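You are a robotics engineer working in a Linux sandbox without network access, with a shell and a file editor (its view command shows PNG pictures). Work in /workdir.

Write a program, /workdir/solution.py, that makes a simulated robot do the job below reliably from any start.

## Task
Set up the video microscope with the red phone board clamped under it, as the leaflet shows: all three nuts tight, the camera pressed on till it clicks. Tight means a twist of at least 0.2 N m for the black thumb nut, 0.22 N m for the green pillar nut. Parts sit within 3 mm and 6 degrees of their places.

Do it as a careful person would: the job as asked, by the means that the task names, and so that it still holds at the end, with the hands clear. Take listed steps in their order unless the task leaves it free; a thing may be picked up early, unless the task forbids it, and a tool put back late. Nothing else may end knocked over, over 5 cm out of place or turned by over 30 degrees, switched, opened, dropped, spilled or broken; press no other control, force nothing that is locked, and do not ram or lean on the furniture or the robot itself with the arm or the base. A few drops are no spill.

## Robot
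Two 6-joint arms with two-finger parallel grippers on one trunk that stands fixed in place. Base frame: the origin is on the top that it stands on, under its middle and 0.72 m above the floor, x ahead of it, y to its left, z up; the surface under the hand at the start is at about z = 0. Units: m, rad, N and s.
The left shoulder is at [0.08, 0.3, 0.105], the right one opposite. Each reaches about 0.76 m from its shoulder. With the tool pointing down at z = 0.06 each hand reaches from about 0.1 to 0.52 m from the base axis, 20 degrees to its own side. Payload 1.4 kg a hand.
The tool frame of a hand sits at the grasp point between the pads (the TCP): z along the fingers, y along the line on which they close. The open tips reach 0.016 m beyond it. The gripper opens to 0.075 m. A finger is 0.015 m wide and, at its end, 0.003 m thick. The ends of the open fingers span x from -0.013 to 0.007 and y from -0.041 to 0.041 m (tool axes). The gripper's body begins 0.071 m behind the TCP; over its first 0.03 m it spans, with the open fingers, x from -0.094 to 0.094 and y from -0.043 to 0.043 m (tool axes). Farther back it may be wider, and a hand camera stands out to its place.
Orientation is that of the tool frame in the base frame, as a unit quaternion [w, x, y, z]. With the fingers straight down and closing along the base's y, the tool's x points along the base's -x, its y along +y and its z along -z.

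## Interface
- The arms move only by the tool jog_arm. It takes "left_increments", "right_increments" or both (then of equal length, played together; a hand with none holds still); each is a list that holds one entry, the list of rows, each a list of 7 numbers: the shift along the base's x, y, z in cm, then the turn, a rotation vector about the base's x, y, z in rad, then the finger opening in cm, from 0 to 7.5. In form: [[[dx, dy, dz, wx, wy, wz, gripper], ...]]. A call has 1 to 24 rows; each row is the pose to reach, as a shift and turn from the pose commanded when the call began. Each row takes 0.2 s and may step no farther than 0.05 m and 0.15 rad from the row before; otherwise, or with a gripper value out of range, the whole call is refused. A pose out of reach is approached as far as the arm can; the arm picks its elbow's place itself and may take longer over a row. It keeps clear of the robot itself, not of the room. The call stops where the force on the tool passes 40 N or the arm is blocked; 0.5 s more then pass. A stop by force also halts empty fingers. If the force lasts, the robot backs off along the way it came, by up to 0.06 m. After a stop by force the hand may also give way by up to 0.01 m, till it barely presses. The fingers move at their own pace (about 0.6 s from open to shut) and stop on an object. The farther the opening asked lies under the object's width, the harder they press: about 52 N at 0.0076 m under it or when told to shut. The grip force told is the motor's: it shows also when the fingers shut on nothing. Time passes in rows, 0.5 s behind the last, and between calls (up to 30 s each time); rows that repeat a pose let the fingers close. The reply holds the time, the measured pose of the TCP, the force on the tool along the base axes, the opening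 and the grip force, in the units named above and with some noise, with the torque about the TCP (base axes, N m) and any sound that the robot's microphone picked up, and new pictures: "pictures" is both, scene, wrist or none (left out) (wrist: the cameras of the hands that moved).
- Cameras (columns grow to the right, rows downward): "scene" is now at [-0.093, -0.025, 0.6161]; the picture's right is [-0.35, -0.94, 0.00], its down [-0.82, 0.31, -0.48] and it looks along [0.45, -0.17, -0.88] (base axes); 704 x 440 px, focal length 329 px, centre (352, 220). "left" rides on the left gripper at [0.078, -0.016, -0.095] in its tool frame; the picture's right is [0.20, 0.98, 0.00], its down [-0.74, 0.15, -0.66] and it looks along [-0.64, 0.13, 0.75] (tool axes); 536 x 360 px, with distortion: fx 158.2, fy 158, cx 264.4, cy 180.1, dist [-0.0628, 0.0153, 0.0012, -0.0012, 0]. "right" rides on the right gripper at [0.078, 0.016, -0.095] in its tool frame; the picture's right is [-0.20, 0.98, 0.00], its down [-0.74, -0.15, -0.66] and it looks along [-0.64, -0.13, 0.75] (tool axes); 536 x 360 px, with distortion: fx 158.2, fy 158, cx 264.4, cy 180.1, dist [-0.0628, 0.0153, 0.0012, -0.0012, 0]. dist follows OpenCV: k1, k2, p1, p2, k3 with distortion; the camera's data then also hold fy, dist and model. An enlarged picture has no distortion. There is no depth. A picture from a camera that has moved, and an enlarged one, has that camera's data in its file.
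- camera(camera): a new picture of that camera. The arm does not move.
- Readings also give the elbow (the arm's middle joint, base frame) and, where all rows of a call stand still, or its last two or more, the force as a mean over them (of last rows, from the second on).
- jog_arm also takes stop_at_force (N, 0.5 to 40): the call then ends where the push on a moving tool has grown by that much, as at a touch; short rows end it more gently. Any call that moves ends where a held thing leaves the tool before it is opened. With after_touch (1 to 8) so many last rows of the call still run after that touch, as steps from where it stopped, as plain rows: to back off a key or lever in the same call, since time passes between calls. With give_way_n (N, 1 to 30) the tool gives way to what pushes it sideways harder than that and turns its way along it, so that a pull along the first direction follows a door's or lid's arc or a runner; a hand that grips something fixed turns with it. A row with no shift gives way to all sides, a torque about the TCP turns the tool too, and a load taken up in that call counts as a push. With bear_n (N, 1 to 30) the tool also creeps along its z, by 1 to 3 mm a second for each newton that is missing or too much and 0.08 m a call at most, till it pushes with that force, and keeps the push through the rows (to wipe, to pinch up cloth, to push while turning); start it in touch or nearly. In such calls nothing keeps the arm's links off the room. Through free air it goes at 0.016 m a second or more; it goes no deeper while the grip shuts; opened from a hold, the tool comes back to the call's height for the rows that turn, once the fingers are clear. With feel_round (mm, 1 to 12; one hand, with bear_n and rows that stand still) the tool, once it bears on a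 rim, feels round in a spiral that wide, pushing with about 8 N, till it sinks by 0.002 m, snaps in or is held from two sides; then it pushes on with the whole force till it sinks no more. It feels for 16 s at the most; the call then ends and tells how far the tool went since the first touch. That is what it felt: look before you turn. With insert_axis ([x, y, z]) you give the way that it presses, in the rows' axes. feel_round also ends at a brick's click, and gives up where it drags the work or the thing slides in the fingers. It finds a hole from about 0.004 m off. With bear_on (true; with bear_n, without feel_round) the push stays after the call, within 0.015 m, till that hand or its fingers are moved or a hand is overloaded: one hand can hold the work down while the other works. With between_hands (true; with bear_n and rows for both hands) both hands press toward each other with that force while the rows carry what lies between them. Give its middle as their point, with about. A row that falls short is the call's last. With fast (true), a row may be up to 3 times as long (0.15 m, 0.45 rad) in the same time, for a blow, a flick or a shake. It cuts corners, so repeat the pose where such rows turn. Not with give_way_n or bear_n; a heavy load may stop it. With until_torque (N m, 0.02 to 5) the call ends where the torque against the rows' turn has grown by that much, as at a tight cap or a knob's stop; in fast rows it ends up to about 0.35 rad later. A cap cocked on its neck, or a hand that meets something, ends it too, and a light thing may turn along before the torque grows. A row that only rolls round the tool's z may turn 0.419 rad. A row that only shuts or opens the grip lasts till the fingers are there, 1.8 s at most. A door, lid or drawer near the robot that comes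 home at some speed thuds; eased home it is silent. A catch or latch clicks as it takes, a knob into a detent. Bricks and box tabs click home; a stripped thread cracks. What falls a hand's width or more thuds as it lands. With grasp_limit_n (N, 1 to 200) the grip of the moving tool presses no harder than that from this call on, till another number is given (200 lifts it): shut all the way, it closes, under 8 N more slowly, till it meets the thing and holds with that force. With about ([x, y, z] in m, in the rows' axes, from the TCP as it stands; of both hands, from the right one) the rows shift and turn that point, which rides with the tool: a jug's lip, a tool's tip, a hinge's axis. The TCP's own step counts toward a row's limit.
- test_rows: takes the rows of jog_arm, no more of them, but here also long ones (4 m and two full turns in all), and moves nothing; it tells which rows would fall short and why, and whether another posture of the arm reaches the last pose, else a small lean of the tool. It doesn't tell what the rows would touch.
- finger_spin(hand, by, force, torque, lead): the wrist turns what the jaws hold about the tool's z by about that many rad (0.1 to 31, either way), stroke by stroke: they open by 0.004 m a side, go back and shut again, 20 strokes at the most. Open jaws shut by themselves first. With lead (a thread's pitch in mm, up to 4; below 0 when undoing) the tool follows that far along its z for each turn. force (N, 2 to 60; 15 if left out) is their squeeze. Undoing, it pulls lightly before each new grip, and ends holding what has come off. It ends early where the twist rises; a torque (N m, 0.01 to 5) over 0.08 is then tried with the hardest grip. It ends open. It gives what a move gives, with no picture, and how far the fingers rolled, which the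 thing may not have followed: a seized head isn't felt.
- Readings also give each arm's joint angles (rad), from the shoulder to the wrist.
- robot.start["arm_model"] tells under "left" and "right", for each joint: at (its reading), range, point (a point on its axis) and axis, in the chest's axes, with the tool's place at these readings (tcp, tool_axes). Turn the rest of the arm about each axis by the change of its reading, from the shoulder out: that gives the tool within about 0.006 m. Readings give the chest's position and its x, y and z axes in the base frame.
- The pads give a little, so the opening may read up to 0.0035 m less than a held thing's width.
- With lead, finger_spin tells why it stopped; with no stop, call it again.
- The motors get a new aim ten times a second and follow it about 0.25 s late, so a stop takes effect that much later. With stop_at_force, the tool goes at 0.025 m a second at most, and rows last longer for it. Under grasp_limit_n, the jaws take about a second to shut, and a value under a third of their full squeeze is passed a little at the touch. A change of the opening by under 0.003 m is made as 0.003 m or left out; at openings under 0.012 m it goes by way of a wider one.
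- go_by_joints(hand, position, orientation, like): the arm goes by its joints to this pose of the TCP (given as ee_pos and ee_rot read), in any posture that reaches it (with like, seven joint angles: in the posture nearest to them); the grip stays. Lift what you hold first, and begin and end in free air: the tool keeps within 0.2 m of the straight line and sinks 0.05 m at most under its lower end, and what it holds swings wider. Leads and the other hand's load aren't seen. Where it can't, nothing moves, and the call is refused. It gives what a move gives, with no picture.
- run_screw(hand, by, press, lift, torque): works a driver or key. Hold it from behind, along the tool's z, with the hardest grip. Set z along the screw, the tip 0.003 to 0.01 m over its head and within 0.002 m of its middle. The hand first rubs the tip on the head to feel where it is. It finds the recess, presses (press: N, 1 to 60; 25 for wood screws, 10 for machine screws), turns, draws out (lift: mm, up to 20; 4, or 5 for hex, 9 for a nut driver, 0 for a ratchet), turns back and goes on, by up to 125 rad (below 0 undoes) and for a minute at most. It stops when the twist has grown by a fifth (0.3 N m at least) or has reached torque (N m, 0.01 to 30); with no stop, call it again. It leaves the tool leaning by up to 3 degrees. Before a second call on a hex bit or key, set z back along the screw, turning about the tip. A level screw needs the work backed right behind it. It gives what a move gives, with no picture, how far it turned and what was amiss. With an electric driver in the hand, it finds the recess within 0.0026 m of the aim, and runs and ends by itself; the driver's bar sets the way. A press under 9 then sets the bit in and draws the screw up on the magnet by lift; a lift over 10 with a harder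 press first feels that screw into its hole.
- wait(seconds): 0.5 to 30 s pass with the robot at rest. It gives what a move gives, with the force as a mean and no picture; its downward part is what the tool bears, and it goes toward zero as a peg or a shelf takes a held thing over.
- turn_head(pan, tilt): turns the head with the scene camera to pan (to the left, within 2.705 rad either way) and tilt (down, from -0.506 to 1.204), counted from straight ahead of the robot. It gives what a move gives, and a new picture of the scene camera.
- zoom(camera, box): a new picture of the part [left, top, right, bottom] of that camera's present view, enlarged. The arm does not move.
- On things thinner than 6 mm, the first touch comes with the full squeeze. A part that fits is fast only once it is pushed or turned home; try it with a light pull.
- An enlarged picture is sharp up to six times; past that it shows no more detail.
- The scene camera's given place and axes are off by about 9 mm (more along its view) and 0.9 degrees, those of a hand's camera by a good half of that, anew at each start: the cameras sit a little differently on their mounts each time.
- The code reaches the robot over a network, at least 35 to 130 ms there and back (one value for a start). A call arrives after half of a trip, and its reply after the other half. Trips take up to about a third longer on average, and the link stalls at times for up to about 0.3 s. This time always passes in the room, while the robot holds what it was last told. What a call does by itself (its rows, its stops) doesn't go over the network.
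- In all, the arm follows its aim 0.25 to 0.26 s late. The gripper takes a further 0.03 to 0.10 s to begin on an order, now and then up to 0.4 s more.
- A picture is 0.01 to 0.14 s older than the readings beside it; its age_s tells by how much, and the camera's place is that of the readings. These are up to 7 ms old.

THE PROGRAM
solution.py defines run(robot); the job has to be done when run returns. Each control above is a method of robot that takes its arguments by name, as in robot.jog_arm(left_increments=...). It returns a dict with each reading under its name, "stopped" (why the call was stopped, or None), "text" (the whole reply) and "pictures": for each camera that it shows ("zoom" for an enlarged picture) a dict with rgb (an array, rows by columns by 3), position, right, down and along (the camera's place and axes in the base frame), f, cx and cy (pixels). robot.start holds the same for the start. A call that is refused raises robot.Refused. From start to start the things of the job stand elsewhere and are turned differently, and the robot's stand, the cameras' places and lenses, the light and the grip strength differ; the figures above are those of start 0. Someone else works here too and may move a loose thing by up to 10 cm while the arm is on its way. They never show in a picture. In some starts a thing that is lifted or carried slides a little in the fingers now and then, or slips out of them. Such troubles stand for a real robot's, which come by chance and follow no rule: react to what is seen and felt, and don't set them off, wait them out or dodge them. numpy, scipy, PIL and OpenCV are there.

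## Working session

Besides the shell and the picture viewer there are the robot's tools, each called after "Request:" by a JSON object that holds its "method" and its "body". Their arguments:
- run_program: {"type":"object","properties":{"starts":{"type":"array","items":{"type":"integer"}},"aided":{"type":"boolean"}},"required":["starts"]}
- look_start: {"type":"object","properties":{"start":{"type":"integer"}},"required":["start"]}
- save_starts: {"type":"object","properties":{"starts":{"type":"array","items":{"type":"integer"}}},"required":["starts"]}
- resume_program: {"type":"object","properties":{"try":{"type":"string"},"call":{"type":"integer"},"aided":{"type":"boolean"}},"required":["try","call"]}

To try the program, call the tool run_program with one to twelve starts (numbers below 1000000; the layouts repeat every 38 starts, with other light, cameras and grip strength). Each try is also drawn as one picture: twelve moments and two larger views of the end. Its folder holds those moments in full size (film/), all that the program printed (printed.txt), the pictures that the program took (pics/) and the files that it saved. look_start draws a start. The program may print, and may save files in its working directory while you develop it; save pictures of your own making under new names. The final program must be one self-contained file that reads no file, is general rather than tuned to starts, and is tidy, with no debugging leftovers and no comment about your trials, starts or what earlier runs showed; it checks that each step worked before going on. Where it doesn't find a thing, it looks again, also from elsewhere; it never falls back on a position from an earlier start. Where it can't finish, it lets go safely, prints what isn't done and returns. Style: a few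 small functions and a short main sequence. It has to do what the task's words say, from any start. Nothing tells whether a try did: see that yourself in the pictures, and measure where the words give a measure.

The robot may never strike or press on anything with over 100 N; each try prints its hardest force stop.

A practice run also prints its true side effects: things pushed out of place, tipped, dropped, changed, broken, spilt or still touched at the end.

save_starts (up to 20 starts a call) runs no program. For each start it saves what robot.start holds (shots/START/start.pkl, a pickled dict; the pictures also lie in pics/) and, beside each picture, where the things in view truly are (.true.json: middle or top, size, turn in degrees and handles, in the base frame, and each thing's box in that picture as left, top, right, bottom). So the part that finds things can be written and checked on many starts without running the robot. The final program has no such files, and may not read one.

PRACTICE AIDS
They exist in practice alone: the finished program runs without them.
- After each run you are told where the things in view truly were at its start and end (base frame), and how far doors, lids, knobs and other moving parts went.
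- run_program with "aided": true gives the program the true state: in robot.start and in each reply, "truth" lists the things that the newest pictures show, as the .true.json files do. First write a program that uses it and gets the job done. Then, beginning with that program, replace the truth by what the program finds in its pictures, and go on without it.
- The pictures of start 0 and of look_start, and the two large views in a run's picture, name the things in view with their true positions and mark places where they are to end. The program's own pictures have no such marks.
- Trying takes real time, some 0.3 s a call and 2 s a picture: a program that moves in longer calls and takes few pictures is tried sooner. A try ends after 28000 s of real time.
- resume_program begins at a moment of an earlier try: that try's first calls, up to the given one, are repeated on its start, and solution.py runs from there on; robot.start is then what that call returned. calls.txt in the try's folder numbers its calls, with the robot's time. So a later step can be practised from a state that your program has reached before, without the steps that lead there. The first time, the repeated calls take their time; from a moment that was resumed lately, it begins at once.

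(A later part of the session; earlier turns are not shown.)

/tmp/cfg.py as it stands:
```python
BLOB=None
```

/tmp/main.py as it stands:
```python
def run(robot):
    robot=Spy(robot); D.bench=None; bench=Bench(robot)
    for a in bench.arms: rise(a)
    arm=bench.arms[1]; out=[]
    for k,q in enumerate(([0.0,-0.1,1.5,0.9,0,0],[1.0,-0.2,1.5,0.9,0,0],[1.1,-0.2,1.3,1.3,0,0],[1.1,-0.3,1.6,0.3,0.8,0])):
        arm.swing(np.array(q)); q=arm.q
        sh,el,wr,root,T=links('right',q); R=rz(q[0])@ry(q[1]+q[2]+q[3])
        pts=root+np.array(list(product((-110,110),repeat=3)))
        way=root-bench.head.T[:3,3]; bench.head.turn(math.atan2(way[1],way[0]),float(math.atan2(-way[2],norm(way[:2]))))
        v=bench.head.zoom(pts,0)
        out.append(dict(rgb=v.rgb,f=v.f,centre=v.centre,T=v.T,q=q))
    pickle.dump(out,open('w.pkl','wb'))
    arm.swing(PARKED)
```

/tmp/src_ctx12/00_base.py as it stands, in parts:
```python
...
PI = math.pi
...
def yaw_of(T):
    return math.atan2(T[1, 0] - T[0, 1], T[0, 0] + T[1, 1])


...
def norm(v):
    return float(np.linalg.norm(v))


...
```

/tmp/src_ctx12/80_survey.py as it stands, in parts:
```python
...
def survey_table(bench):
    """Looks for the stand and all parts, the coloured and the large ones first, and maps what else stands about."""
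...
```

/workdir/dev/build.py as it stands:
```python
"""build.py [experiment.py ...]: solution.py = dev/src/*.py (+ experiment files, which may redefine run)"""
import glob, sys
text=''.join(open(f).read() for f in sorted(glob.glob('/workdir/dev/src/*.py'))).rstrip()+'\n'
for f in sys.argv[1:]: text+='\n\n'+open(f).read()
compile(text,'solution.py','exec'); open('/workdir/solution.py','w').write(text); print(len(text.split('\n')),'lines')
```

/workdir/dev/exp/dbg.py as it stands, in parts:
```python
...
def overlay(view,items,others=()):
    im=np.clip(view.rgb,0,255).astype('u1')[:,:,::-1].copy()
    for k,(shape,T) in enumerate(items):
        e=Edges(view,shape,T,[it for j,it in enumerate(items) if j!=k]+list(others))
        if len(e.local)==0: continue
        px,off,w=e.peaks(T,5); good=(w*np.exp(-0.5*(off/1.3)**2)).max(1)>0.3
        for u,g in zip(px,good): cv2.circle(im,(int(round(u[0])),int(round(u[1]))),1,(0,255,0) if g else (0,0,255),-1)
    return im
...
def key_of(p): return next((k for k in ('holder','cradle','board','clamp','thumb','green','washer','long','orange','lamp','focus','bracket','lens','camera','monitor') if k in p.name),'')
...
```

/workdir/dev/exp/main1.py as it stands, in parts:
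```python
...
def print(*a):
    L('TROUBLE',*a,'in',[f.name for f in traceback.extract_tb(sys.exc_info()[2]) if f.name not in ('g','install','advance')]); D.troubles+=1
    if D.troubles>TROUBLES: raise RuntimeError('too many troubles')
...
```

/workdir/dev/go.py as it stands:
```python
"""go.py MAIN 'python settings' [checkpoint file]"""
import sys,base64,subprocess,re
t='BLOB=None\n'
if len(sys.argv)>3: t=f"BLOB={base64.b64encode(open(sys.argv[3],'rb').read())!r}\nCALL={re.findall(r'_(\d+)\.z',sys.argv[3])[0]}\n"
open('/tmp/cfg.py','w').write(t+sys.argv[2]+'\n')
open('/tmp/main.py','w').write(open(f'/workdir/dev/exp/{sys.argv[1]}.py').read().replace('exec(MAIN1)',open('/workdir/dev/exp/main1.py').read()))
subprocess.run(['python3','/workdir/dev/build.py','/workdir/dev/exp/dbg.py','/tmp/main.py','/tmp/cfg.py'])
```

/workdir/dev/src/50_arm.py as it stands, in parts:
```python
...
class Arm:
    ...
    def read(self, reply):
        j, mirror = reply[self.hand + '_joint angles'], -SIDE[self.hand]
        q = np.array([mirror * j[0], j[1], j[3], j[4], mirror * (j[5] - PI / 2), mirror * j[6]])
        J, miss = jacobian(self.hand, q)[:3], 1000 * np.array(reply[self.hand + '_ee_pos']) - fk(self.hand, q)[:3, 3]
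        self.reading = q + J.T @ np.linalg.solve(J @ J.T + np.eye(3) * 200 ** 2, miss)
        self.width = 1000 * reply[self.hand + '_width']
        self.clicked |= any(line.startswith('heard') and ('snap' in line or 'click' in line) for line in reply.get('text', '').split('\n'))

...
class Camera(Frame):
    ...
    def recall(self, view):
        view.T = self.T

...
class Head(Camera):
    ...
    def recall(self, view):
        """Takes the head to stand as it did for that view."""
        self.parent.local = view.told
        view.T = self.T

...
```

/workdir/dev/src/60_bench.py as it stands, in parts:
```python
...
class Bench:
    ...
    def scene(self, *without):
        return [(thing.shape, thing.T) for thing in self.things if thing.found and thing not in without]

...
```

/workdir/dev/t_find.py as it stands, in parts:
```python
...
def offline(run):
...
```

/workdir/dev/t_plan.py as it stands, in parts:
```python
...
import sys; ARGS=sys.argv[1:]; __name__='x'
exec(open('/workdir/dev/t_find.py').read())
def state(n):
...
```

```bash
cd /workdir; ls -d runs/03[5-9]* runs/04* | sed 's/runs\///' | tr '\n' ' '; python3 dev/go.py main1 "TODO=range(16); TROUBLES=25"
```

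```text
035_start1 035_start10 035_start2 035_start3 035_start4 035_start5 035_start6 035_start7 035_start8 035_start9 036_start0 036_start10 036_start3 036_start5 036_start6 036_start8 037_start11 037_start12 037_start13 037_start14 037_start15 037_start16 037_start17 037_start18 037_start19 038_start0 038_start11 038_start13 039_start15 039_start17 040_start12 040_start15 040_start16 040_start2 040_start3 040_start4 040_start6 040_start9 041_start0 041_start1 041_start10 041_start15 041_start5 041_start7 041_start8 041_start9 042_start11 042_start14 042_start5 042_start8 043_start1 043_start11 043_start14 043_start16 043_start5 043_start8 044_start0 2589 lines
```

Request:
{"method": "run_program", "body": {"starts": [1,5,11,13,14,17,18,19], "aided": true}}

```text
start 1: the program ran to its end; ended at 1713 s after 814 calls; force stops 1, the hardest at 40 N; side effects: mi base was pushed out of place; mi base is still touched; picture: runs/045_start1/film.png
truly, at the start (base frame, m): teal board cradle middle [0.452, -0.403, 0.004], turned -176.0 degrees; red phone board middle [0.318, -0.167, 0.01], turned -110.0 degrees; gold board clamp middle [0.126, -0.103, 0.004], turned 113.0 degrees; gold board clamp middle [0.334, -0.021, 0.004], turned -34.0 degrees; long black spacer middle [0.657, -0.174, 0.028], turned 71.0 degrees; short orange spacer middle [0.52, -0.244, 0.01], turned 152.0 degrees; white ring lamp middle [0.395, -0.536, 0.011], turned -88.0 degrees; grey focus arm middle [0.292, -0.636, 0.02], turned -89.0 degrees; black zoom lens middle [0.246, -0.71, 0.043], turned 54.0 degrees; black monitor bracket middle [0.128, -0.461, 0.012], turned 78.0 degrees; thick silver washer middle [0.323, -0.757, 0.003], turned 152.0 degrees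; small white monitor middle [0.421, -0.178, 0.043], turned -92.0 degrees; black thumb nut middle [0.102, -0.186, 0.008], turned 118.0 degrees; black thumb nut middle [0.231, -0.18, 0.008], turned -85.0 degrees; blue microscope camera middle [0.404, -0.762, 0.02], turned -95.0 degrees; green pillar nut middle [0.408, -0.641, 0.008], turned 118.0 degrees
truly, at the end (base frame, m): teal board cradle middle [0.427, -0.473, 0.029], turned 58.0 degrees; red phone board middle [0.428, -0.473, 0.032], turned -122.0 degrees; gold board clamp middle [0.462, -0.417, 0.033], turned 58.0 degrees; gold board clamp middle [0.392, -0.528, 0.038], turned -124.0 degrees; long black spacer middle [0.657, -0.174, 0.028], turned 71.0 degrees; short orange spacer middle [0.52, -0.244, 0.01], turned 152.0 degrees; white ring lamp middle [0.49, -0.523, 0.011], turned -73.0 degrees; grey focus arm middle [0.35, -0.69, 0.02], turned -47.0 degrees; black zoom lens middle [0.303, -0.66, 0.022], turned 132.0 degrees; black monitor bracket middle [0.106, -0.5, 0.012], turned 91.0 degrees; thick silver washer middle [0.323, -0.757, 0.003], turned 152.0 degrees; small white monitor middle [0.421, -0.178, 0.043], turned -92.0 degrees; black thumb nut middle [0.39, -0.527, 0.05], turned 129.0 degrees; black thumb nut middle [0.46, -0.416, 0.045], turned -36.0 degrees; blue microscope camera middle [0.404, -0.762, 0.02], turned -95.0 degrees; green pillar nut middle [0.419, -0.652, 0.008], turned 84.0 degrees
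.py", line 1867, in find_again
    raise Hopeless(f'the {thing.name} is not to be found')
<run_path>.Hopeless: the right thumb nut is not to be found

start 5: the program ran to its end; ended at 1649 s after 809 calls; force stops 0; side effects: none; picture: runs/045_start5/film.png
truly, at the start (base frame, m): teal board cradle middle [0.151, 0.079, 0.004], turned -55.0 degrees; red phone board middle [0.293, 0.02, 0.01], turned -102.0 degrees; gold board clamp middle [0.339, 0.182, 0.004], turned 18.0 degrees; gold board clamp middle [0.268, 0.16, 0.004], turned 65.0 degrees; long black spacer middle [0.364, -0.037, 0.028], turned -120.0 degrees; short orange spacer middle [-0.014, -0.19, 0.01], turned -55.0 degrees; white ring lamp middle [0.284, -0.355, 0.011], turned -93.0 degrees; grey focus arm middle [0.107, -0.444, 0.02], turned -66.0 degrees; black zoom lens middle [0.239, -0.494, 0.043], turned -62.0 degrees; black monitor bracket middle [0.046, -0.559, 0.012], turned -177.0 degrees; thick silver washer middle [0.386, -0.229, 0.003], turned -61.0 degrees; small white monitor middle [0.419, 0.057, 0.043], turned -51.0 degrees; black thumb nut middle [0.351, -0.174, 0.008], turned -51.0 degrees; black thumb nut middle [0.003, -0.078, 0.008], turned 157.0 degrees; blue microscope camera middle [0.394, -0.47, 0.02], turned -133.0 degrees; green pillar nut middle [0.28, -0.607, 0.008], turned 27.0 degrees
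truly, at the end (base frame, m): teal board cradle middle [0.176, -0.185, 0.02], turned -90.0 degrees; red phone board middle [0.177, -0.184, 0.023], turned -90.0 degrees; gold board clamp middle [0.176, -0.119, 0.026], turned 90.0 degrees; gold board clamp middle [0.176, -0.251, 0.026], turned -90.0 degrees; long black spacer middle [0.26, -0.185, 0.044], turned -179.0 degrees; short orange spacer middle [0.26, -0.185, 0.104], turned -90.0 degrees; white ring lamp middle [0.211, -0.185, 0.081], turned -90.0 degrees; grey focus arm middle [0.107, -0.444, 0.02], turned -66.0 degrees; black zoom lens middle [0.239, -0.494, 0.043], turned -62.0 degrees; black monitor bracket middle [0.046, -0.559, 0.012], turned -177.0 degrees; small white monitor middle [0.419, 0.057, 0.043], turned -51.0 degrees; black thumb nut middle [0.177, -0.119, 0.038], turned -25.0 degrees; black thumb nut middle [0.177, -0.251, 0.038], turned 33.0 degrees; blue microscope camera middle [0.394, -0.47, 0.02], turned -133.0 degrees; green pillar nut middle [0.28, -0.607, 0.008], turned 27.0 degrees; white phone body middle [0.248, 0.66, 0.004], turned -93.0 degrees
lution.py", line 1867, in find_again
    raise Hopeless(f'the {thing.name} is not to be found')
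<run_path>.Hopeless: the focus arm is not to be found

start 11: the program ran to its end; ended at 1530 s after 748 calls; force stops 0; side effects: none; picture: runs/045_start11/film.png
truly, at the start (base frame, m): teal board cradle middle [0.207, 0.214, 0.004], turned 144.0 degrees; red phone board middle [0.324, 0.224, 0.01], turned -106.0 degrees; gold board clamp middle [0.381, 0.349, 0.004], turned -84.0 degrees; gold board clamp middle [0.148, 0.021, 0.004], turned -178.0 degrees; long black spacer middle [0.402, -0.131, 0.028], turned -132.0 degrees; short orange spacer middle [0.279, 0.336, 0.01], turned -103.0 degrees; white ring lamp middle [0.602, 0.09, 0.011], turned 148.0 degrees; grey focus arm middle [0.144, -0.142, 0.02], turned -43.0 degrees; black zoom lens middle [0.462, -0.048, 0.043], turned 102.0 degrees; black monitor bracket middle [0.316, -0.4, 0.012], turned 19.0 degrees; thick silver washer middle [0.168, -0.275, 0.003], turned -156.0 degrees; small white monitor middle [0.499, 0.227, 0.043], turned -99.0 degrees; black thumb nut middle [0.577, 0.28, 0.008], turned -53.0 degrees; black thumb nut middle [0.431, 0.177, 0.008], turned 42.0 degrees; blue microscope camera middle [0.473, 0.043, 0.02], turned -94.0 degrees; green pillar nut middle [0.391, -0.232, 0.008], turned -174.0 degrees
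truly, at the end (base frame, m): teal board cradle middle [0.276, 0.015, 0.02], turned 90.0 degrees; red phone board middle [0.276, 0.015, 0.023], turned -90.0 degrees; gold board clamp middle [0.277, 0.081, 0.026], turned 91.0 degrees; gold board clamp middle [0.277, -0.05, 0.026], turned -90.0 degrees; long black spacer middle [0.36, 0.015, 0.044], turned -91.0 degrees; white ring lamp middle [0.695, 0.061, 0.011], turned 162.0 degrees; grey focus arm middle [0.144, -0.142, 0.02], turned -43.0 degrees; black zoom lens middle [0.462, -0.048, 0.043], turned 102.0 degrees; black monitor bracket middle [0.316, -0.4, 0.012], turned 19.0 degrees; thick silver washer middle [0.168, -0.275, 0.003], turned -156.0 degrees; small white monitor middle [0.499, 0.227, 0.043], turned -99.0 degrees; black thumb nut middle [0.277, -0.051, 0.038], turned 41.0 degrees; black thumb nut middle [0.277, 0.081, 0.038], turned -6.0 degrees; blue microscope camera middle [0.456, 0.043, 0.02], turned -88.0 degrees; green pillar nut middle [0.391, -0.232, 0.008], turned -174.0 degrees; monitor rest middle [0.499, 0.227, 0.009], turned -99.0 degrees
ine 1648, in choose
    raise Hopeless(f'no hand can take the {part.name} as it lies')
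<run_path>.Hopeless: no hand can take the ring lamp as it lies

start 13: the program ran to its end; ended at 2026 s after 1065 calls; force stops 0; side effects: none; picture: runs/045_start13/film.png
truly, at the start (base frame, m): teal board cradle middle [0.562, 0.25, 0.004], turned 49.0 degrees; red phone board middle [0.338, 0.088, 0.01], turned -59.0 degrees; gold board clamp middle [0.457, 0.038, 0.004], turned 168.0 degrees; gold board clamp middle [0.486, 0.15, 0.004], turned 79.0 degrees; long black spacer middle [0.27, 0.203, 0.028], turned -8.0 degrees; short orange spacer middle [0.56, -0.056, 0.01], turned 0.0 degrees; white ring lamp middle [0.254, -0.274, 0.011], turned 126.0 degrees; grey focus arm middle [0.357, -0.391, 0.02], turned -90.0 degrees; black zoom lens middle [0.098, -0.148, 0.043], turned 4.0 degrees; black monitor bracket middle [0.201, -0.453, 0.012], turned 178.0 degrees; thick silver washer middle [0.442, -0.107, 0.003], turned -14.0 degrees; small white monitor middle [0.571, 0.051, 0.043], turned -55.0 degrees; black thumb nut middle [0.488, 0.092, 0.008], turned 83.0 degrees; black thumb nut middle [0.199, 0.252, 0.008], turned 9.0 degrees; blue microscope camera middle [0.432, -0.308, 0.02], turned -1.0 degrees; green pillar nut middle [0.426, -0.207, 0.008], turned 1.0 degrees
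truly, at the end (base frame, m): teal board cradle middle [0.277, -0.085, 0.02], turned -90.0 degrees; red phone board middle [0.277, -0.085, 0.023], turned -90.0 degrees; gold board clamp middle [0.277, -0.02, 0.026], turned 91.0 degrees; gold board clamp middle [0.277, -0.15, 0.026], turned -89.0 degrees; white ring lamp middle [0.312, -0.085, 0.082], turned -90.0 degrees; grey focus arm middle [0.313, -0.085, 0.132], turned -90.0 degrees; black zoom lens middle [0.277, -0.085, 0.137], turned 31.0 degrees; black monitor bracket middle [0.36, -0.149, 0.164], turned -90.0 degrees; thick silver washer middle [0.36, -0.085, 0.179], turned -22.0 degrees; small white monitor middle [0.359, -0.169, 0.196], turned -90.0 degrees; black thumb nut middle [0.277, -0.019, 0.038], turned 84.0 degrees; black thumb nut middle [0.277, -0.151, 0.038], turned -52.0 degrees; blue microscope camera middle [0.277, -0.085, 0.19], turned 43.0 degrees; green pillar nut middle [0.36, -0.085, 0.189], turned -117.0 degrees

start 14: the program ran to its end; ended at 1507 s after 758 calls; force stops 0; side effects: mi stand tipped; picture: runs/045_start14/film.png
truly, at the start (base frame, m): teal board cradle middle [0.159, 0.075, 0.004], turned 179.0 degrees; red phone board middle [0.379, 0.111, 0.01], turned -95.0 degrees; gold board clamp middle [0.421, 0.225, 0.004], turned 46.0 degrees; gold board clamp middle [0.144, 0.16, 0.004], turned 150.0 degrees; long black spacer middle [0.476, -0.205, 0.028], turned 154.0 degrees; short orange spacer middle [0.538, 0.073, 0.01], turned 109.0 degrees; white ring lamp middle [0.461, -0.094, 0.011], turned -23.0 degrees; grey focus arm middle [0.129, -0.055, 0.02], turned 14.0 degrees; black zoom lens middle [0.307, -0.298, 0.043],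 turned -103.0 degrees; black monitor bracket middle [0.288, -0.421, 0.012], turned -157.0 degrees; thick silver washer middle [0.098, -0.169, 0.003], turned 66.0 degrees; small white monitor middle [0.449, 0.127, 0.043], turned -92.0 degrees; black thumb nut middle [0.594, 0.036, 0.008], turned -158.0 degrees; black thumb nut middle [0.424, 0.009, 0.008], turned -160.0 degrees; blue microscope camera middle [0.392, -0.275, 0.02], turned 23.0 degrees; green pillar nut middle [0.32, -0.222, 0.008], turned 148.0 degrees
truly, at the end (base frame, m): teal board cradle middle [0.277, -0.084, 0.02], turned -90.0 degrees; red phone board middle [0.277, -0.084, 0.023], turned -90.0 degrees; gold board clamp middle [0.277, -0.151, 0.026], turned -90.0 degrees; gold board clamp middle [0.277, -0.019, 0.026], turned 90.0 degrees; white ring lamp middle [0.311, -0.085, 0.081], turned -90.0 degrees; grey focus arm middle [0.313, -0.085, 0.132], turned -90.0 degrees; black zoom lens middle [0.307, -0.298, 0.043], turned -103.0 degrees; black monitor bracket middle [0.288, -0.421, 0.012], turned -157.0 degrees; thick silver washer middle [0.098, -0.169, 0.003], turned 66.0 degrees; small white monitor middle [0.382, 0.132, 0.016], turned -99.0 degrees; black thumb nut middle [0.276, -0.151, 0.038], turned -153.0 degrees; black thumb nut middle [0.277, -0.019, 0.038], turned 165.0 degrees; blue microscope camera middle [0.392, -0.275, 0.02], turned 23.0 degrees; green pillar nut middle [0.32, -0.222, 0.008], turned 148.0 degrees; blue press pad middle [0.253, 0.357, 0.003], turned -92.0 degrees; white collar middle [0.33, 0.345, 0.005], turned -90.0 degrees
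solution.py", line 1867, in find_again
    raise Hopeless(f'the {thing.name} is not to be found')
<run_path>.Hopeless: the monitor is not to be found

start 17: the program ran to its end; ended at 2010 s after 1100 calls; force stops 0; side effects: none; picture: runs/045_start17/film.png
truly, at the start (base frame, m): teal board cradle middle [0.261, 0.11, 0.004], turned -91.0 degrees; red phone board middle [0.393, 0.115, 0.01], turned -110.0 degrees; gold board clamp middle [0.15, 0.008, 0.004], turned 28.0 degrees; gold board clamp middle [0.108, 0.118, 0.004], turned 64.0 degrees; long black spacer middle [0.166, -0.147, 0.028], turned 24.0 degrees; short orange spacer middle [0.218, 0.254, 0.01], turned 42.0 degrees; white ring lamp middle [0.255, -0.265, 0.011], turned -81.0 degrees; grey focus arm middle [0.444, -0.147, 0.02], turned 17.0 degrees; black zoom lens middle [0.313, -0.514, 0.043], turned 136.0 degrees; black monitor bracket middle [0.22, -0.433, 0.012], turned -8.0 degrees; thick silver washer middle [0.476, 0.047, 0.003], turned -2.0 degrees; small white monitor middle [0.597, 0.041, 0.043], turned -118.0 degrees; black thumb nut middle [0.572, 0.165, 0.008], turned 54.0 degrees; black thumb nut middle [0.455, -0.016, 0.008], turned -19.0 degrees; blue microscope camera middle [0.481, -0.283, 0.02], turned -169.0 degrees; green pillar nut middle [0.34, -0.398, 0.008], turned -53.0 degrees
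truly, at the end (base frame, m): teal board cradle middle [0.277, -0.085, 0.02], turned -90.0 degrees; red phone board middle [0.276, -0.085, 0.023], turned -90.0 degrees; gold board clamp middle [0.277, -0.15, 0.026], turned -90.0 degrees; gold board clamp middle [0.277, -0.02, 0.026], turned 91.0 degrees; white ring lamp middle [0.311, -0.085, 0.082], turned -90.0 degrees; grey focus arm middle [0.313, -0.085, 0.132], turned -90.0 degrees; black zoom lens middle [0.277, -0.085, 0.137], turned -126.0 degrees; black monitor bracket middle [0.36, -0.148, 0.164], turned -90.0 degrees; thick silver washer middle [0.36, -0.085, 0.179], turned -74.0 degrees; small white monitor middle [0.36, -0.169, 0.196], turned -90.0 degrees; black thumb nut middle [0.277, -0.151, 0.038], turned 55.0 degrees; black thumb nut middle [0.277, -0.019, 0.038], turned -52.0 degrees; blue microscope camera middle [0.277, -0.085, 0.19], turned -138.0 degrees; green pillar nut middle [0.36, -0.085, 0.189], turned -80.0 degrees

start 18: the program ran to its end; ended at 1753 s after 939 calls; force stops 0; side effects: none; picture: runs/045_start18/film.png
truly, at the start (base frame, m): teal board cradle middle [0.188, 0.101, 0.004], turned 101.0 degrees; red phone board middle [0.292, 0.091, 0.01], turned -108.0 degrees; gold board clamp middle [0.36, 0.244, 0.004], turned -169.0 degrees; gold board clamp middle [0.517, 0.136, 0.004], turned 51.0 degrees; long black spacer middle [0.083, 0.131, 0.028], turned 53.0 degrees; short orange spacer middle [0.301, 0.192, 0.01], turned 28.0 degrees; white ring lamp middle [0.326, -0.251, 0.011], turned -90.0 degrees; grey focus arm middle [0.31, -0.339, 0.02], turned -96.0 degrees; black zoom lens middle [0.467, -0.184, 0.043], turned 158.0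 degrees; black monitor bracket middle [0.207, -0.408, 0.012], turned 1.0 degrees; thick silver washer middle [0.411, 0.063, 0.003], turned 44.0 degrees; small white monitor middle [0.577, -0.005, 0.043], turned -90.0 degrees; black thumb nut middle [0.545, 0.218, 0.008], turned 112.0 degrees; black thumb nut middle [0.492, -0.003, 0.008], turned 174.0 degrees; blue microscope camera middle [0.219, -0.478, 0.02], turned -81.0 degrees; green pillar nut middle [0.451, -0.063, 0.008], turned 125.0 degrees
truly, at the end (base frame, m): teal board cradle middle [0.277, -0.085, 0.02], turned 91.0 degrees; red phone board middle [0.278, -0.085, 0.023], turned -89.0 degrees; gold board clamp middle [0.277, -0.019, 0.026], turned 90.0 degrees; gold board clamp middle [0.278, -0.15, 0.026], turned -89.0 degrees; white ring lamp middle [0.312, -0.084, 0.082], turned -90.0 degrees; grey focus arm middle [0.313, -0.084, 0.132], turned -91.0 degrees; black zoom lens middle [0.277, -0.084, 0.137], turned 156.0 degrees; black monitor bracket middle [0.36, -0.149, 0.164], turned -91.0 degrees; thick silver washer middle [0.361, -0.085, 0.179], turned -19.0 degrees; small white monitor middle [0.359, -0.169, 0.196], turned -91.0 degrees; black thumb nut middle [0.277, -0.019, 0.038], turned 108.0 degrees; black thumb nut middle [0.278, -0.151, 0.038], turned -97.0 degrees; blue microscope camera middle [0.277, -0.084, 0.19], turned 18.0 degrees; green pillar nut middle [0.36, -0.085, 0.189], turned 70.0 degrees

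start 19: the program ran to its end; ended at 2146 s after 1147 calls; force stops 0; side effects: none; picture: runs/045_start19/film.png
truly, at the start (base frame, m): teal board cradle middle [0.204, 0.346, 0.004], turned -108.0 degrees; red phone board middle [0.327, 0.306, 0.01], turned -72.0 degrees; gold board clamp middle [0.128, 0.464, 0.004], turned 102.0 degrees; gold board clamp middle [0.435, 0.244, 0.004], turned -21.0 degrees; long black spacer middle [0.531, 0.062, 0.028], turned 6.0 degrees; short orange spacer middle [0.456, 0.187, 0.01], turned 122.0 degrees; white ring lamp middle [0.364, -0.105, 0.011], turned -164.0 degrees; grey focus arm middle [0.373, -0.341, 0.02], turned 53.0 degrees; black zoom lens middle [0.564, 0.2, 0.043], turned 162.0 degrees; black monitor bracket middle [0.223, -0.156, 0.012], turned 39.0 degrees; thick silver washer middle [0.175, 0.06, 0.003], turned 152.0 degrees; small white monitor middle [0.474, 0.386, 0.043], turned -98.0 degrees; black thumb nut middle [0.268, 0.45, 0.008], turned 70.0 degrees; black thumb nut middle [0.558, 0.3, 0.008], turned 41.0 degrees; blue microscope camera middle [0.459, 0.085, 0.02], turned 30.0 degrees; green pillar nut middle [0.256, -0.285, 0.008], turned 96.0 degrees
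truly, at the end (base frame, m): teal board cradle middle [0.279, 0.099, 0.02], turned 94.0 degrees; red phone board middle [0.279, 0.099, 0.023], turned -86.0 degrees; gold board clamp middle [0.283, 0.033, 0.026], turned -86.0 degrees; gold board clamp middle [0.275, 0.165, 0.026], turned 93.0 degrees; long black spacer middle [0.362, 0.104, 0.043], turned 93.0 degrees; white ring lamp middle [0.313, 0.102, 0.082], turned -87.0 degrees; grey focus arm middle [0.315, 0.102, 0.132], turned -87.0 degrees; black zoom lens middle [0.278, 0.1, 0.137], turned 134.0 degrees; black monitor bracket middle [0.364, 0.04, 0.164], turned -88.0 degrees; thick silver washer middle [0.362, 0.104, 0.179], turned 151.0 degrees; small white monitor middle [0.365, 0.02, 0.196], turned -88.0 degrees; black thumb nut middle [0.275, 0.165, 0.038], turned 68.0 degrees; black thumb nut middle [0.283, 0.033, 0.038], turned 55.0 degrees; blue microscope camera middle [0.278, 0.1, 0.19], turned 34.0 degrees; green pillar nut middle [0.362, 0.104, 0.189], turned 59.0 degrees
```

```bash
cd /workdir; python3 dev/sum.py 45 1 5 11 14 | cut -c1-900
```

```text
045_start1 MISSING ['zoom lens'] STAND [ 277. -382.] 0 
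  cradl@56 r0t20s14 STOP  |cradl r0t0  |board r0t-10 
  clamp@167 r0t10 ok (1.5 -0.7 -0.7)  |clamp r0t0 
  thumb@254 r0t0 ok taps2 
  thumb@348 r0t0 BAD (4.0 -5.2 -6.7) TRUE [30. 45.] !452 the right thumb nut does not sit right in [deliver] 
  thumb@452 r0t30 moved:board far#349l(-4.3 4.7 -2.8 ) !489 the right thumb nut does not go down in [deliver, slide, slide] moved:brack !496 the right thumb nut slipped out of the fingers in [recover, set_down, travel, swing, swing, send, send] SEARCH right thumb nut moved:lamp moved:focus moved:thumb FOUND right thumb nut [ 350. -475.   18.] up 1.00 views 12 
  thumb@554 r0t0 !558 the right thumb nut is not where it was in [fetch, make_sure] SEARCH right thumb nut !562 The right arm was held up: stopped in row 6 (right hand): the held thing left the tool; the commanded pose is now the measured one !597 The right arm was held up: stopped in row 13 (right hand): the arm was blocked (hand on something outside); the commanded pose is  !599 The right arm was held up: stopped in row 4 (right hand): the force on the tool passed its limit at 40 N (the readings are from af moved:lamp moved:green !690 the right thumb nut is not to be found SKIP right thumb nut SEARCH right thumb nut moved:lens !814 the right thumb nut is not to be found FAILED <run_path>.Hopeless: the right thumb nut is not to be found
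045_start5 MISSING ['focus arm', 'monitor bracket'] STAND [ 181. -173.] 2 
  cradl@54 r0t0 far#53r(0.3 -7.4 -1.2 ) ok taps2 
  board@95 r0t0 BAD (0.2 0.9 0.8) TRUE [21. 26.] ok 
  clamp@175 r0t40 moved:MOVED ok 
  clamp@215 l0t0 STOP !220 the right gold clamp is not where it was in [fetch, make_sure] SEARCH right gold clamp FOUND right gold clamp [208. 210.  -0.] up 1.00 views 1 
  clamp@223 l0t0 STOP 
  clamp@242 r0t10 !249 the right gold clamp is not where it was in [fetch, make_sure] 
  clamp@249 r0t10 far#203r(0.2 1.1 -3.9 ) ok  |thumb r0t0 
  thumb@376 r0t40 STOP 
  thumb@400 r0t0 ok (1.6 -1.0 -1.3) 
  long@505 l0t60d24 rock fell21 moved:long ok 
  lamp@558 r0t30d48 fell48 moved:lamp ok 
  orang@601 r0t30 STOP 
  orang@621 l0t45d12 !626 the orange spacer is not where it was in [fetch, make_sure] 
  orang@626 r0t40d24 fell23 moved:orang ok SEARCH focus arm !809 the focus arm is not to be found FAILED <run_path>.Hopeless: the focus arm is not to be found
045_start11 MISSING ['right thumb nut'] STAND [275.  14.] 0  |cradl l0t-10  |board l0t0 
  clamp@161 l0t20 !168 the left gold clamp is not where it was in [fetch, make_sure] 
  clamp@168 l0t-10 far#147s(11.4 -7.5 -1.9 ) rock ok  |clamp l0t10 
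  thumb@251 l0t30 moved:thumb !258 the left thumb nut is not where it was in [fetch, make_sure] SEARCH left thumb nut FOUND left thumb nut [341. 146.  -0.] up 1.00 views 2 
  thumb@266 l0t0 BAD (-2.6 -0.3 2.9) TRUE [30. 45.] !375 the left thumb nut does not sit right in [deliver] BAD (-1.9 -0.4 2.0) TRUE [30. 45.] 
  thumb@382 r0t10 ok SEARCH right thumb nut moved:MOVED FOUND right thumb nut [575. 294.  -0.] up 1.00 views 7 
  thumb@445 l0t20 !449 the right thumb nut is not where it was in [fetch, make_sure] SEARCH right thumb nut FOUND right thumb nut [583. 295.   0.] up 1.00 views 1 
  thumb@452 l0t40 !454 the right thumb nut is not where it was in [fetch, make_sure] 
  thumb@454 l0t20 SEARCH right thumb nut FOUND right thumb nut [578. 295.  -0.] up 1.00 views 1 
  thumb@459 l0t40 !461 the right thumb nut is not where it was in [fetch, make_sure] 
  thumb@461 l0t-10 !570 the right thumb nut slipped out of the fingers in [deliver, screw_down, send, send, send] BAD (0.2 -0.4 0.1) TRUE [30. 45.]  |thumb r0t30 
  long@601 r0t60d24 far#339r(-6.6 -6.4 -0.9 ) far#349s(-5.2 7.5 -10.4 ) far#360l(-11.7 -4.0 14.4 ) rock fell47 moved:long ok (-0.7 -1.7 -0.0) 
  lamp@655 l1t40s-14 STOP !663 the ring lamp is not where it was in [fetch, make_sure] 
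  lamp@663 l5t50 STOP !673 something is in the way at the ring lamp in [fetch] SEARCH ring lamp FOUND ring lamp [579.  45.  -0.] up 1.00 views 2 
  lamp@681 l2t40s-26 STOP !689 something is in the way at the ring lamp in [fetch] SEARCH ring lamp FOUND ring lamp [575.  57.  -0.] up 1.00 views 1 
  lamp@692 l1t40 STOP moved:lamp far#379l(35.1 -8.7 -2.5 ) !700 the ring lamp is not where it was in [fetch, make_sure] 
  lamp@700 l5t50s14 STOP !711 something is in the way at the ring lamp in [fetch] SEARCH ring lamp FOUND ring lamp [628.  46.  -0.] up 1.00 views 1 
  lamp@714 l2t50s-14 STOP !723 something is in the way at the ring lamp in [fetch] moved:camer SEARCH ring lamp FOUND ring lamp [627.  42.  -0.] up 1.00 views 1 
  lamp@726 l1t45s-14 STOP moved:lamp !732 something is in the way at the ring lamp in [fetch] SEARCH ring lamp FOUND ring lamp [632.  40.  -0.] up 1.00 views 1 
  lamp@735 l1t50s-14 STOP !745 something is in the way at the ring lamp in [fetch] SEARCH ring lamp FOUND ring lamp [675.  22.  -0.] up 1.00 views 1 !748 no hand can take the ring lamp as it lies FAILED <run_path>.Hopeless: no hand can take the ring lamp as it lies
045_start14 MISSING ['monitor'] STAND [275. -85.] 0  |cradl r0t0  |board l0t10  |clamp l0t10  |clamp l0t20 
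  thumb@207 r0t0 ok (2.2 -0.2 -1.1) 
  thumb@301 l0t40 moved:monit ok 
  long@388 r0t40d72 fell71 moved:long ok (0.3 -0.5 1.6) 
  lamp@440 r0t20d60 fell62 moved:lamp ok 
  orang@482 l0t45d12 !494 something is in the way at the orange spacer in [fetch] SEARCH orange spacer FOUND orange spacer [535.  73.  -0.] up 1.00 views 1 
  orang@497 l0t45d12 moved:monit !505 something is in the way at the orange spacer in [fetch] SEARCH orange spacer FOUND orange spacer [536.  73.  -0.] up 1.00 views 1 
  orang@508 l0t40d24 !516 something is in the way at the orange spacer in [fetch] SEARCH orange spacer FOUND orange spacer [537.  73.  -0.] up 1.00 views 1 
  orang@519 l0t20 STOP 
  orang@538 r0t40d24 fell23 moved:orang ok 
  focus@585 r0t40 ok SEARCH monitor !758 the monitor is not to be found FAILED <run_path>.Hopeless: the monitor is not to be found
```

```bash
cd /workdir; cat dev/t_find.py; python3 dev/sum.py 45 13 17 18 19 | cut -c1-700
```

```text
# offline survey on saved views: t_find.py runs/X ...
exec(open('/workdir/dev/lib.py').read())
os.chdir('/tmp'); exec(open('/workdir/dev/exp/dbg.py').read()); os.chdir('/workdir'); D.pics=False
import resource
class Rob: pass
def offline(run):
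    o=pickle.load(open(run+'/views.pkl','rb')); truth=sum((v['truth'] for v in o),[]); o=[v for v in o if v.get('cam','scene')=='scene'][:2]
    r=Rob(); r.start=pickle.load(open('/workdir/shots/0/start.pkl','rb')); b=Bench(r); add_kit(b); parts=b.parts; views=iter(o)
    for a,q in zip(b.arms,o[0]['q']): a.reading=a.aim=q
    def mosaic(pan,pts,*a):
        v=next(views); T=v['T']
        V=View(dict(rgb=cv2.imdecode(v['rgb'],1)[:,:,::-1].copy(),f=v['f'],cx=v['centre'][0]+.5,cy=v['centre'][1]+.5,position=T[:3,3]/1000,right=T[:3,0],down=T[:3,1],along=T[:3,2])); b.head.recall(V); return V
    b.head.mosaic=mosaic
    return b,parts,[truth_pose(t) for t in truth if t['name'] in TRUTH]
def surveys_of(b): return [Survey(b.head,b.head.mosaic(0,0),b.robot_bodies()) for _ in range(2)]
if __name__=='__main__':
  for run in sys.argv[1:]:
    b,parts,truth=offline(run); out=[]; t0=time.time(); merits=[]
    def find(self,*a,**k): r=_find(self,*a,**k); merits.append(r[0]); return r
    Survey.find=find
    S=surveys_of(b); NEXT=os.environ.get('NEXT')
    for thing in search_order(b) if 'search_order' in globals() else sorted(b.things, key=lambda t: (t is not b.stand, np.ptp(t.shape.solids[0].colour) < 60, -t.shape.radius)):
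        merits.clear(); ok=spot(b,thing,S); thing.merit=max(merits); thing.next=0
        if NEXT and ok and not thing.name.startswith('left'): thing.next=max((b.head.recall(s.view),s.find(thing.shape,pose((0,0,thing.rest)),thing.symmetry,b.scene()+b.robot_bodies())[0])[1] for s in S)
    b.clutter=Clutter(S)
    for p in [b.stand]+parts:
        c=[T for n,T in truth if n==key_of(p)]; flag=''
        if not p.found: flag='!MISSED'
        elif c:
            T=min(c,key=lambda T:norm(T[:3,3]-p.T[:3,3])); s=2*PI/p.symmetry; e=norm(T[:3,3]-p.T[:3,3]); y=math.degrees((yaw_of(p.T)-yaw_of(T)+s/2)%s-s/2)
            if e>28 or (abs(y)>5 and p.symmetry<9): flag=f'!BAD({e:.0f},{y:.0f})'
        elif p is not b.stand: flag='?'
        out.append(f'{(key_of(p) or "stand")[:4]} {100*p.merit:.0f}'+(f'/{100*p.next:.0f}' if p.next>0.08 else '')+flag)
    print(run[5:],f'{time.time()-t0:.0f}s {resource.getrusage(0).ru_maxrss//1000}MB',', '.join(out),flush=True)
    ims=[]
    for s in S:
        b.head.recall(s.view); im=overlay(s.view,b.scene()); im[s.robot]//=2; im[s.mat&~s.robot,0]=0; ims.append(cv2.resize(im,None,fx=.45,fy=.45,interpolation=cv2.INTER_AREA))
    h=cv2.resize(np.clip(b.clutter.height*25,0,255).astype('u1')[::-1,::-1],None,fx=3,fy=3,interpolation=0); top=np.hstack(ims); bot=np.zeros((h.shape[0],top.shape[1],3),'u1'); bot[:,:h.shape[1]]=h[...,None]
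    cv2.imwrite('m.png',np.vstack([top,bot])); del S,b
045_start13 MISSING ['washer'] STAND [275. -86.] 0  |cradl l0t20  |board l0t10 
  clamp@130 l0t20 rock ok 
  clamp@173 l0t20 rock ok 
  thumb@215 l0t30 ok (2.1 0.4 -0.3)  |thumb l0t20 
  long@390 r0t60d24 fell23 moved:long ok 
  lamp@448 r2t-10 ok taps3 
  orang@512 l0t45s-14 STOP 
  orang@534 l0t45d12 rock fell13 moved:orang ok (0.5 0.4 1.6) 
  focus@586 r0t40 ok SEARCH washer FOUND washer [ 439. -110.   -0.] up 1.00 views 1 
  brack@634 r0t30 rock ok  |washe r0t30 
  green@717 r0t0 STOP 
  green@739 r0t40 BAD (1.3 -0.0 -2.3) TRUE [181. 196.] !837 the green nut does not sit right in [deliver] BAD (1.2 -0.0 -2.2) TRUE [181. 196.]  |green l0t50 
  lens@868 r0t20 !879 something is in the way at the zoom lens in [fetch] SEARCH zoom lens FOUND zoom lens [  97. -148.    0.] up 1.00 views 1 
  lens@882 r0t45 !890 something is in the way at the zoom lens in [fetch] SEARCH zoom lens FOUND zoom lens [  95. -150.    0.] up 1.00 views 1 
  lens@893 r0t20 !901 something is in the way at the zoom lens in [fetch] SEARCH zoom lens FOUND zoom lens [  97. -148.    0.] up 1.00 views 1 
  lens@904 r0t45 ok taps2 
  camer@949 r0t20 ok taps5 
  monit@1020 l4t55 far#646r(2.4 4.2 -5.5 ) far#661r(1.3 5.3 -3.2 ) ok (-1.2 -0.2 -1.4) DONE cpu 325 13:52:38 2026s
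045_start17 STAND [275. -85.] 0  |cradl r0t10  |board l0t10 
  clamp@141 r0t10 rock ok  |clamp l0t20 
  thumb@233 r0t0 ok (1.2 1.3 1.1) 
  thumb@323 l0t30 moved:MOVED ok taps7 
  long@444 r0t30d72 far#330l(6.1 3.8 0.0 ) fell71 moved:long ok (-1.0 -0.1 1.3) 
  lamp@493 r0t20d60 fell57 moved:lamp ok 
  orang@535 l0t40d24 fell26 moved:orang ok 
  focus@580 r3t10 moved:focus ok  |brack r0t-10  |washe l0t40 
  green@715 r0t40 BAD (3.9 -0.1 -4.7) TRUE [181. 196.] !814 the green nut does not sit right in [deliver] BAD (-1.4 0.8 1.3) TRUE [181. 196.]  |green l0t50  |lens r0t45  |camer r0t40 
  monit@941 r2t45s-14 STOP 
  monit@965 r4t40 BAD taps8 (-2.9 1.1 0.7) TRUE [157. 235.] !1048 the monitor does not sit right in [deliver] BAD taps8 (-2.9 1.0 0.2) TRUE [157. 235.] 
  monit@1055 l4t55 ok (-0.1 -0.1 -1.9) DONE cpu 313 13:52:58 2010s
045_start18 STAND [280. -89.] -1 
  cradl@56 r0t0 !60 the teal cradle is not where it was in [fetch, make_sure] SEARCH teal cradle FOUND teal cradle [155. 146.  -0.] up 1.00 views 1 
  cradl@63 l0t-30 STOP 
  cradl@83 l0t10 far#45l(0.0 2.8 0.4 ) ok  |board r0t10  |clamp l0t20 
  clamp@208 l0t20 ok taps2  |thumb l0t30 
  thumb@332 r0t30 ok taps2 (1.6 -0.9 -0.0) 
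  long@425 r0t60d24 rock fell22 moved:long ok  |lamp r3t30 
  orang@532 r0t45d12 fell12 ok  |focus r0t20 
  brack@623 r1t-20 ok (0.3 0.6 1.7)  |washe l0t40  |green l0t50  |lens r0t40  |camer r0t20 
  monit@892 l1t70 far#620r(6.6 5.3 -6.4 ) ok DONE cpu 251 13:46:23 1753s
045_start19 STAND [277. 112.] 0  |cradl l0t0  |board l0t0 
  clamp@140 l0t0 ok (0.3 0.7 -1.3) 
  clamp@182 l0t0 far#159l(-9.9 1.4 0.0 ) ok 
  thumb@222 l0t30 BAD (2.1 0.0 -4.4) TRUE [30. 45.] !312 the left thumb nut does not sit right in [deliver] BAD (1.6 -0.1 -3.8) TRUE [30. 45.]  |thumb l0t0 
  thumb@343 l0t30 BAD (1.8 -0.2 -5.0) TRUE [30. 45.] !431 the right thumb nut does not sit right in [deliver] BAD (1.2 -0.3 -6.8) TRUE [30. 45.] 
  thumb@438 l0t0 moved:board !476 the right thumb nut slipped out of the fingers in [deliver, screw_down, send, send, send] BAD (4.5 -2.5 -0.7) TRUE [30. 45.] 
  thumb@485 r0t30 moved:MOVED far#389r(-1.4 2.7 -4.0 ) !507 the right thumb nut has slid too far in the fingers in [deliver, carry, allow_for_slide] BAD (-0.1 -0.2 -0.1) TRUE [31. 46.]  |thumb r0t0 
  long@541 l0t40d72 rock fell69 moved:long ok 
  lamp@594 l0t30d48 !605 something is in the way at the ring lamp in [fetch] SEARCH ring lamp FOUND ring lamp [ 377. -154.    0.] up 1.00 views 2  |lamp r5t40 
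  orang@663 l0t45d12 fell11 moved:orang ok 
  focus@709 r0t10 STOP  |focus l0t40 
  brack@780 r1t0 STOP 
  brack@801 l1t40 moved:brack !809 the monitor bracket is not where it was in [fetch, make_sure] SEARCH monitor bracket FOUND monitor bracket [ 273. -101.    0.] up 1.00 views 1 
  brack@812 l0t30 ok (0.5 0.4 2.1) 
  washe@852 r0t45 ok (0.8 0.6 1.6) 
  green@891 l0t45 moved:washe ok (1.4 -0.8 0.9)  |lens l0t45  |camer l0t20 
  monit@1080 l0t0 STOP 
  monit@1103 l3t40 ok (-0.4 -0.9 -1.7) DONE cpu 334 13:53:38 2146s
```

```bash
cd /workdir; cat > /tmp/e.py <<'E'
s=open('/workdir/dev/t_find.py').read()
i=s.index("if __name__=='__main__':")
s=s[:i]+'''if __name__=='__main__':
  _sight=sight
  for run in sys.argv[1:]:
    b,parts,truth=offline(run); out=[]; t0=time.time(); M={}
    def sight(bench,thing,survey):
        r=_sight(bench,thing,survey); M.setdefault(thing,[]).append(r); return r
    survey_table(b); S=b.surveys
    for p in [b.stand]+parts:
        c=[T for n,T in truth if n==key_of(p)]; flag=''; m=max(M[p],key=lambda r:r[0])
        if not p.found: flag='!MISSED'+(f'({min(norm(T[:3,3]-m[1].T[:3,3]) for T in c):.0f},sc{m[1].score:.2f})' if c and m[1] else '')
        elif c:
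            T=min(c,key=lambda T:norm(T[:3,3]-p.T[:3,3])); s=2*PI/p.symmetry; e=norm(T[:3,3]-p.T[:3,3]); y=math.degrees((yaw_of(p.T)-yaw_of(T)+s/2)%s-s/2)
            if e>28 or (abs(y)>5 and p.symmetry<9): flag=f'!BAD({e:.0f},{y:.0f})'
        elif p is not b.stand: flag='?'
        if flag or m[0]<0.52 or os.environ.get('ALL'): out.append(f'{(key_of(p) or "stand")[:4]} {100*m[0]:.0f}'+flag)
    print(run[5:],f'{time.time()-t0:.0f}s',', '.join(out),flush=True)
    ims=[]
    for s in S:
        b.head.recall(s.view); im=overlay(s.view,b.scene()); im[s.robot]//=2; ims.append(cv2.resize(im,None,fx=.45,fy=.45,interpolation=cv2.INTER_AREA))
    cv2.imwrite(f'/tmp/survey_{run.split("start")[-1]}.png',np.hstack(ims)); del S,b
'''
open('/workdir/dev/t_find.py','w').write(s)
E
python3 /tmp/e.py; export OMP_NUM_THREADS=1; (python3 dev/t_find.py runs/045_start{5,14,13} & python3 dev/t_find.py runs/045_start{1,11}; wait) 2>&1 | tail
```

```text
045_start5 69s focu 8!MISSED(866,sc0.23), brac 9!MISSED(648,sc0.37), wash 48, came 50
045_start1 73s lens 32!MISSED(8,sc0.92), came 46
045_start14 73s lamp 52, focu 43, moni 23!MISSED(453,sc0.47)
045_start11 78s thum 13!MISSED(349,sc0.41), focu 47, came 49
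045_start13 84s wash 39!MISSED(3,sc1.00)
```

```bash
cd /workdir; python3 -c "
import cv2,numpy as np
cv2.imwrite('m.png',np.vstack([cv2.imread(f'/tmp/survey_{n}.png') for n in (5,14)]))"
```

```text
(no output)
```

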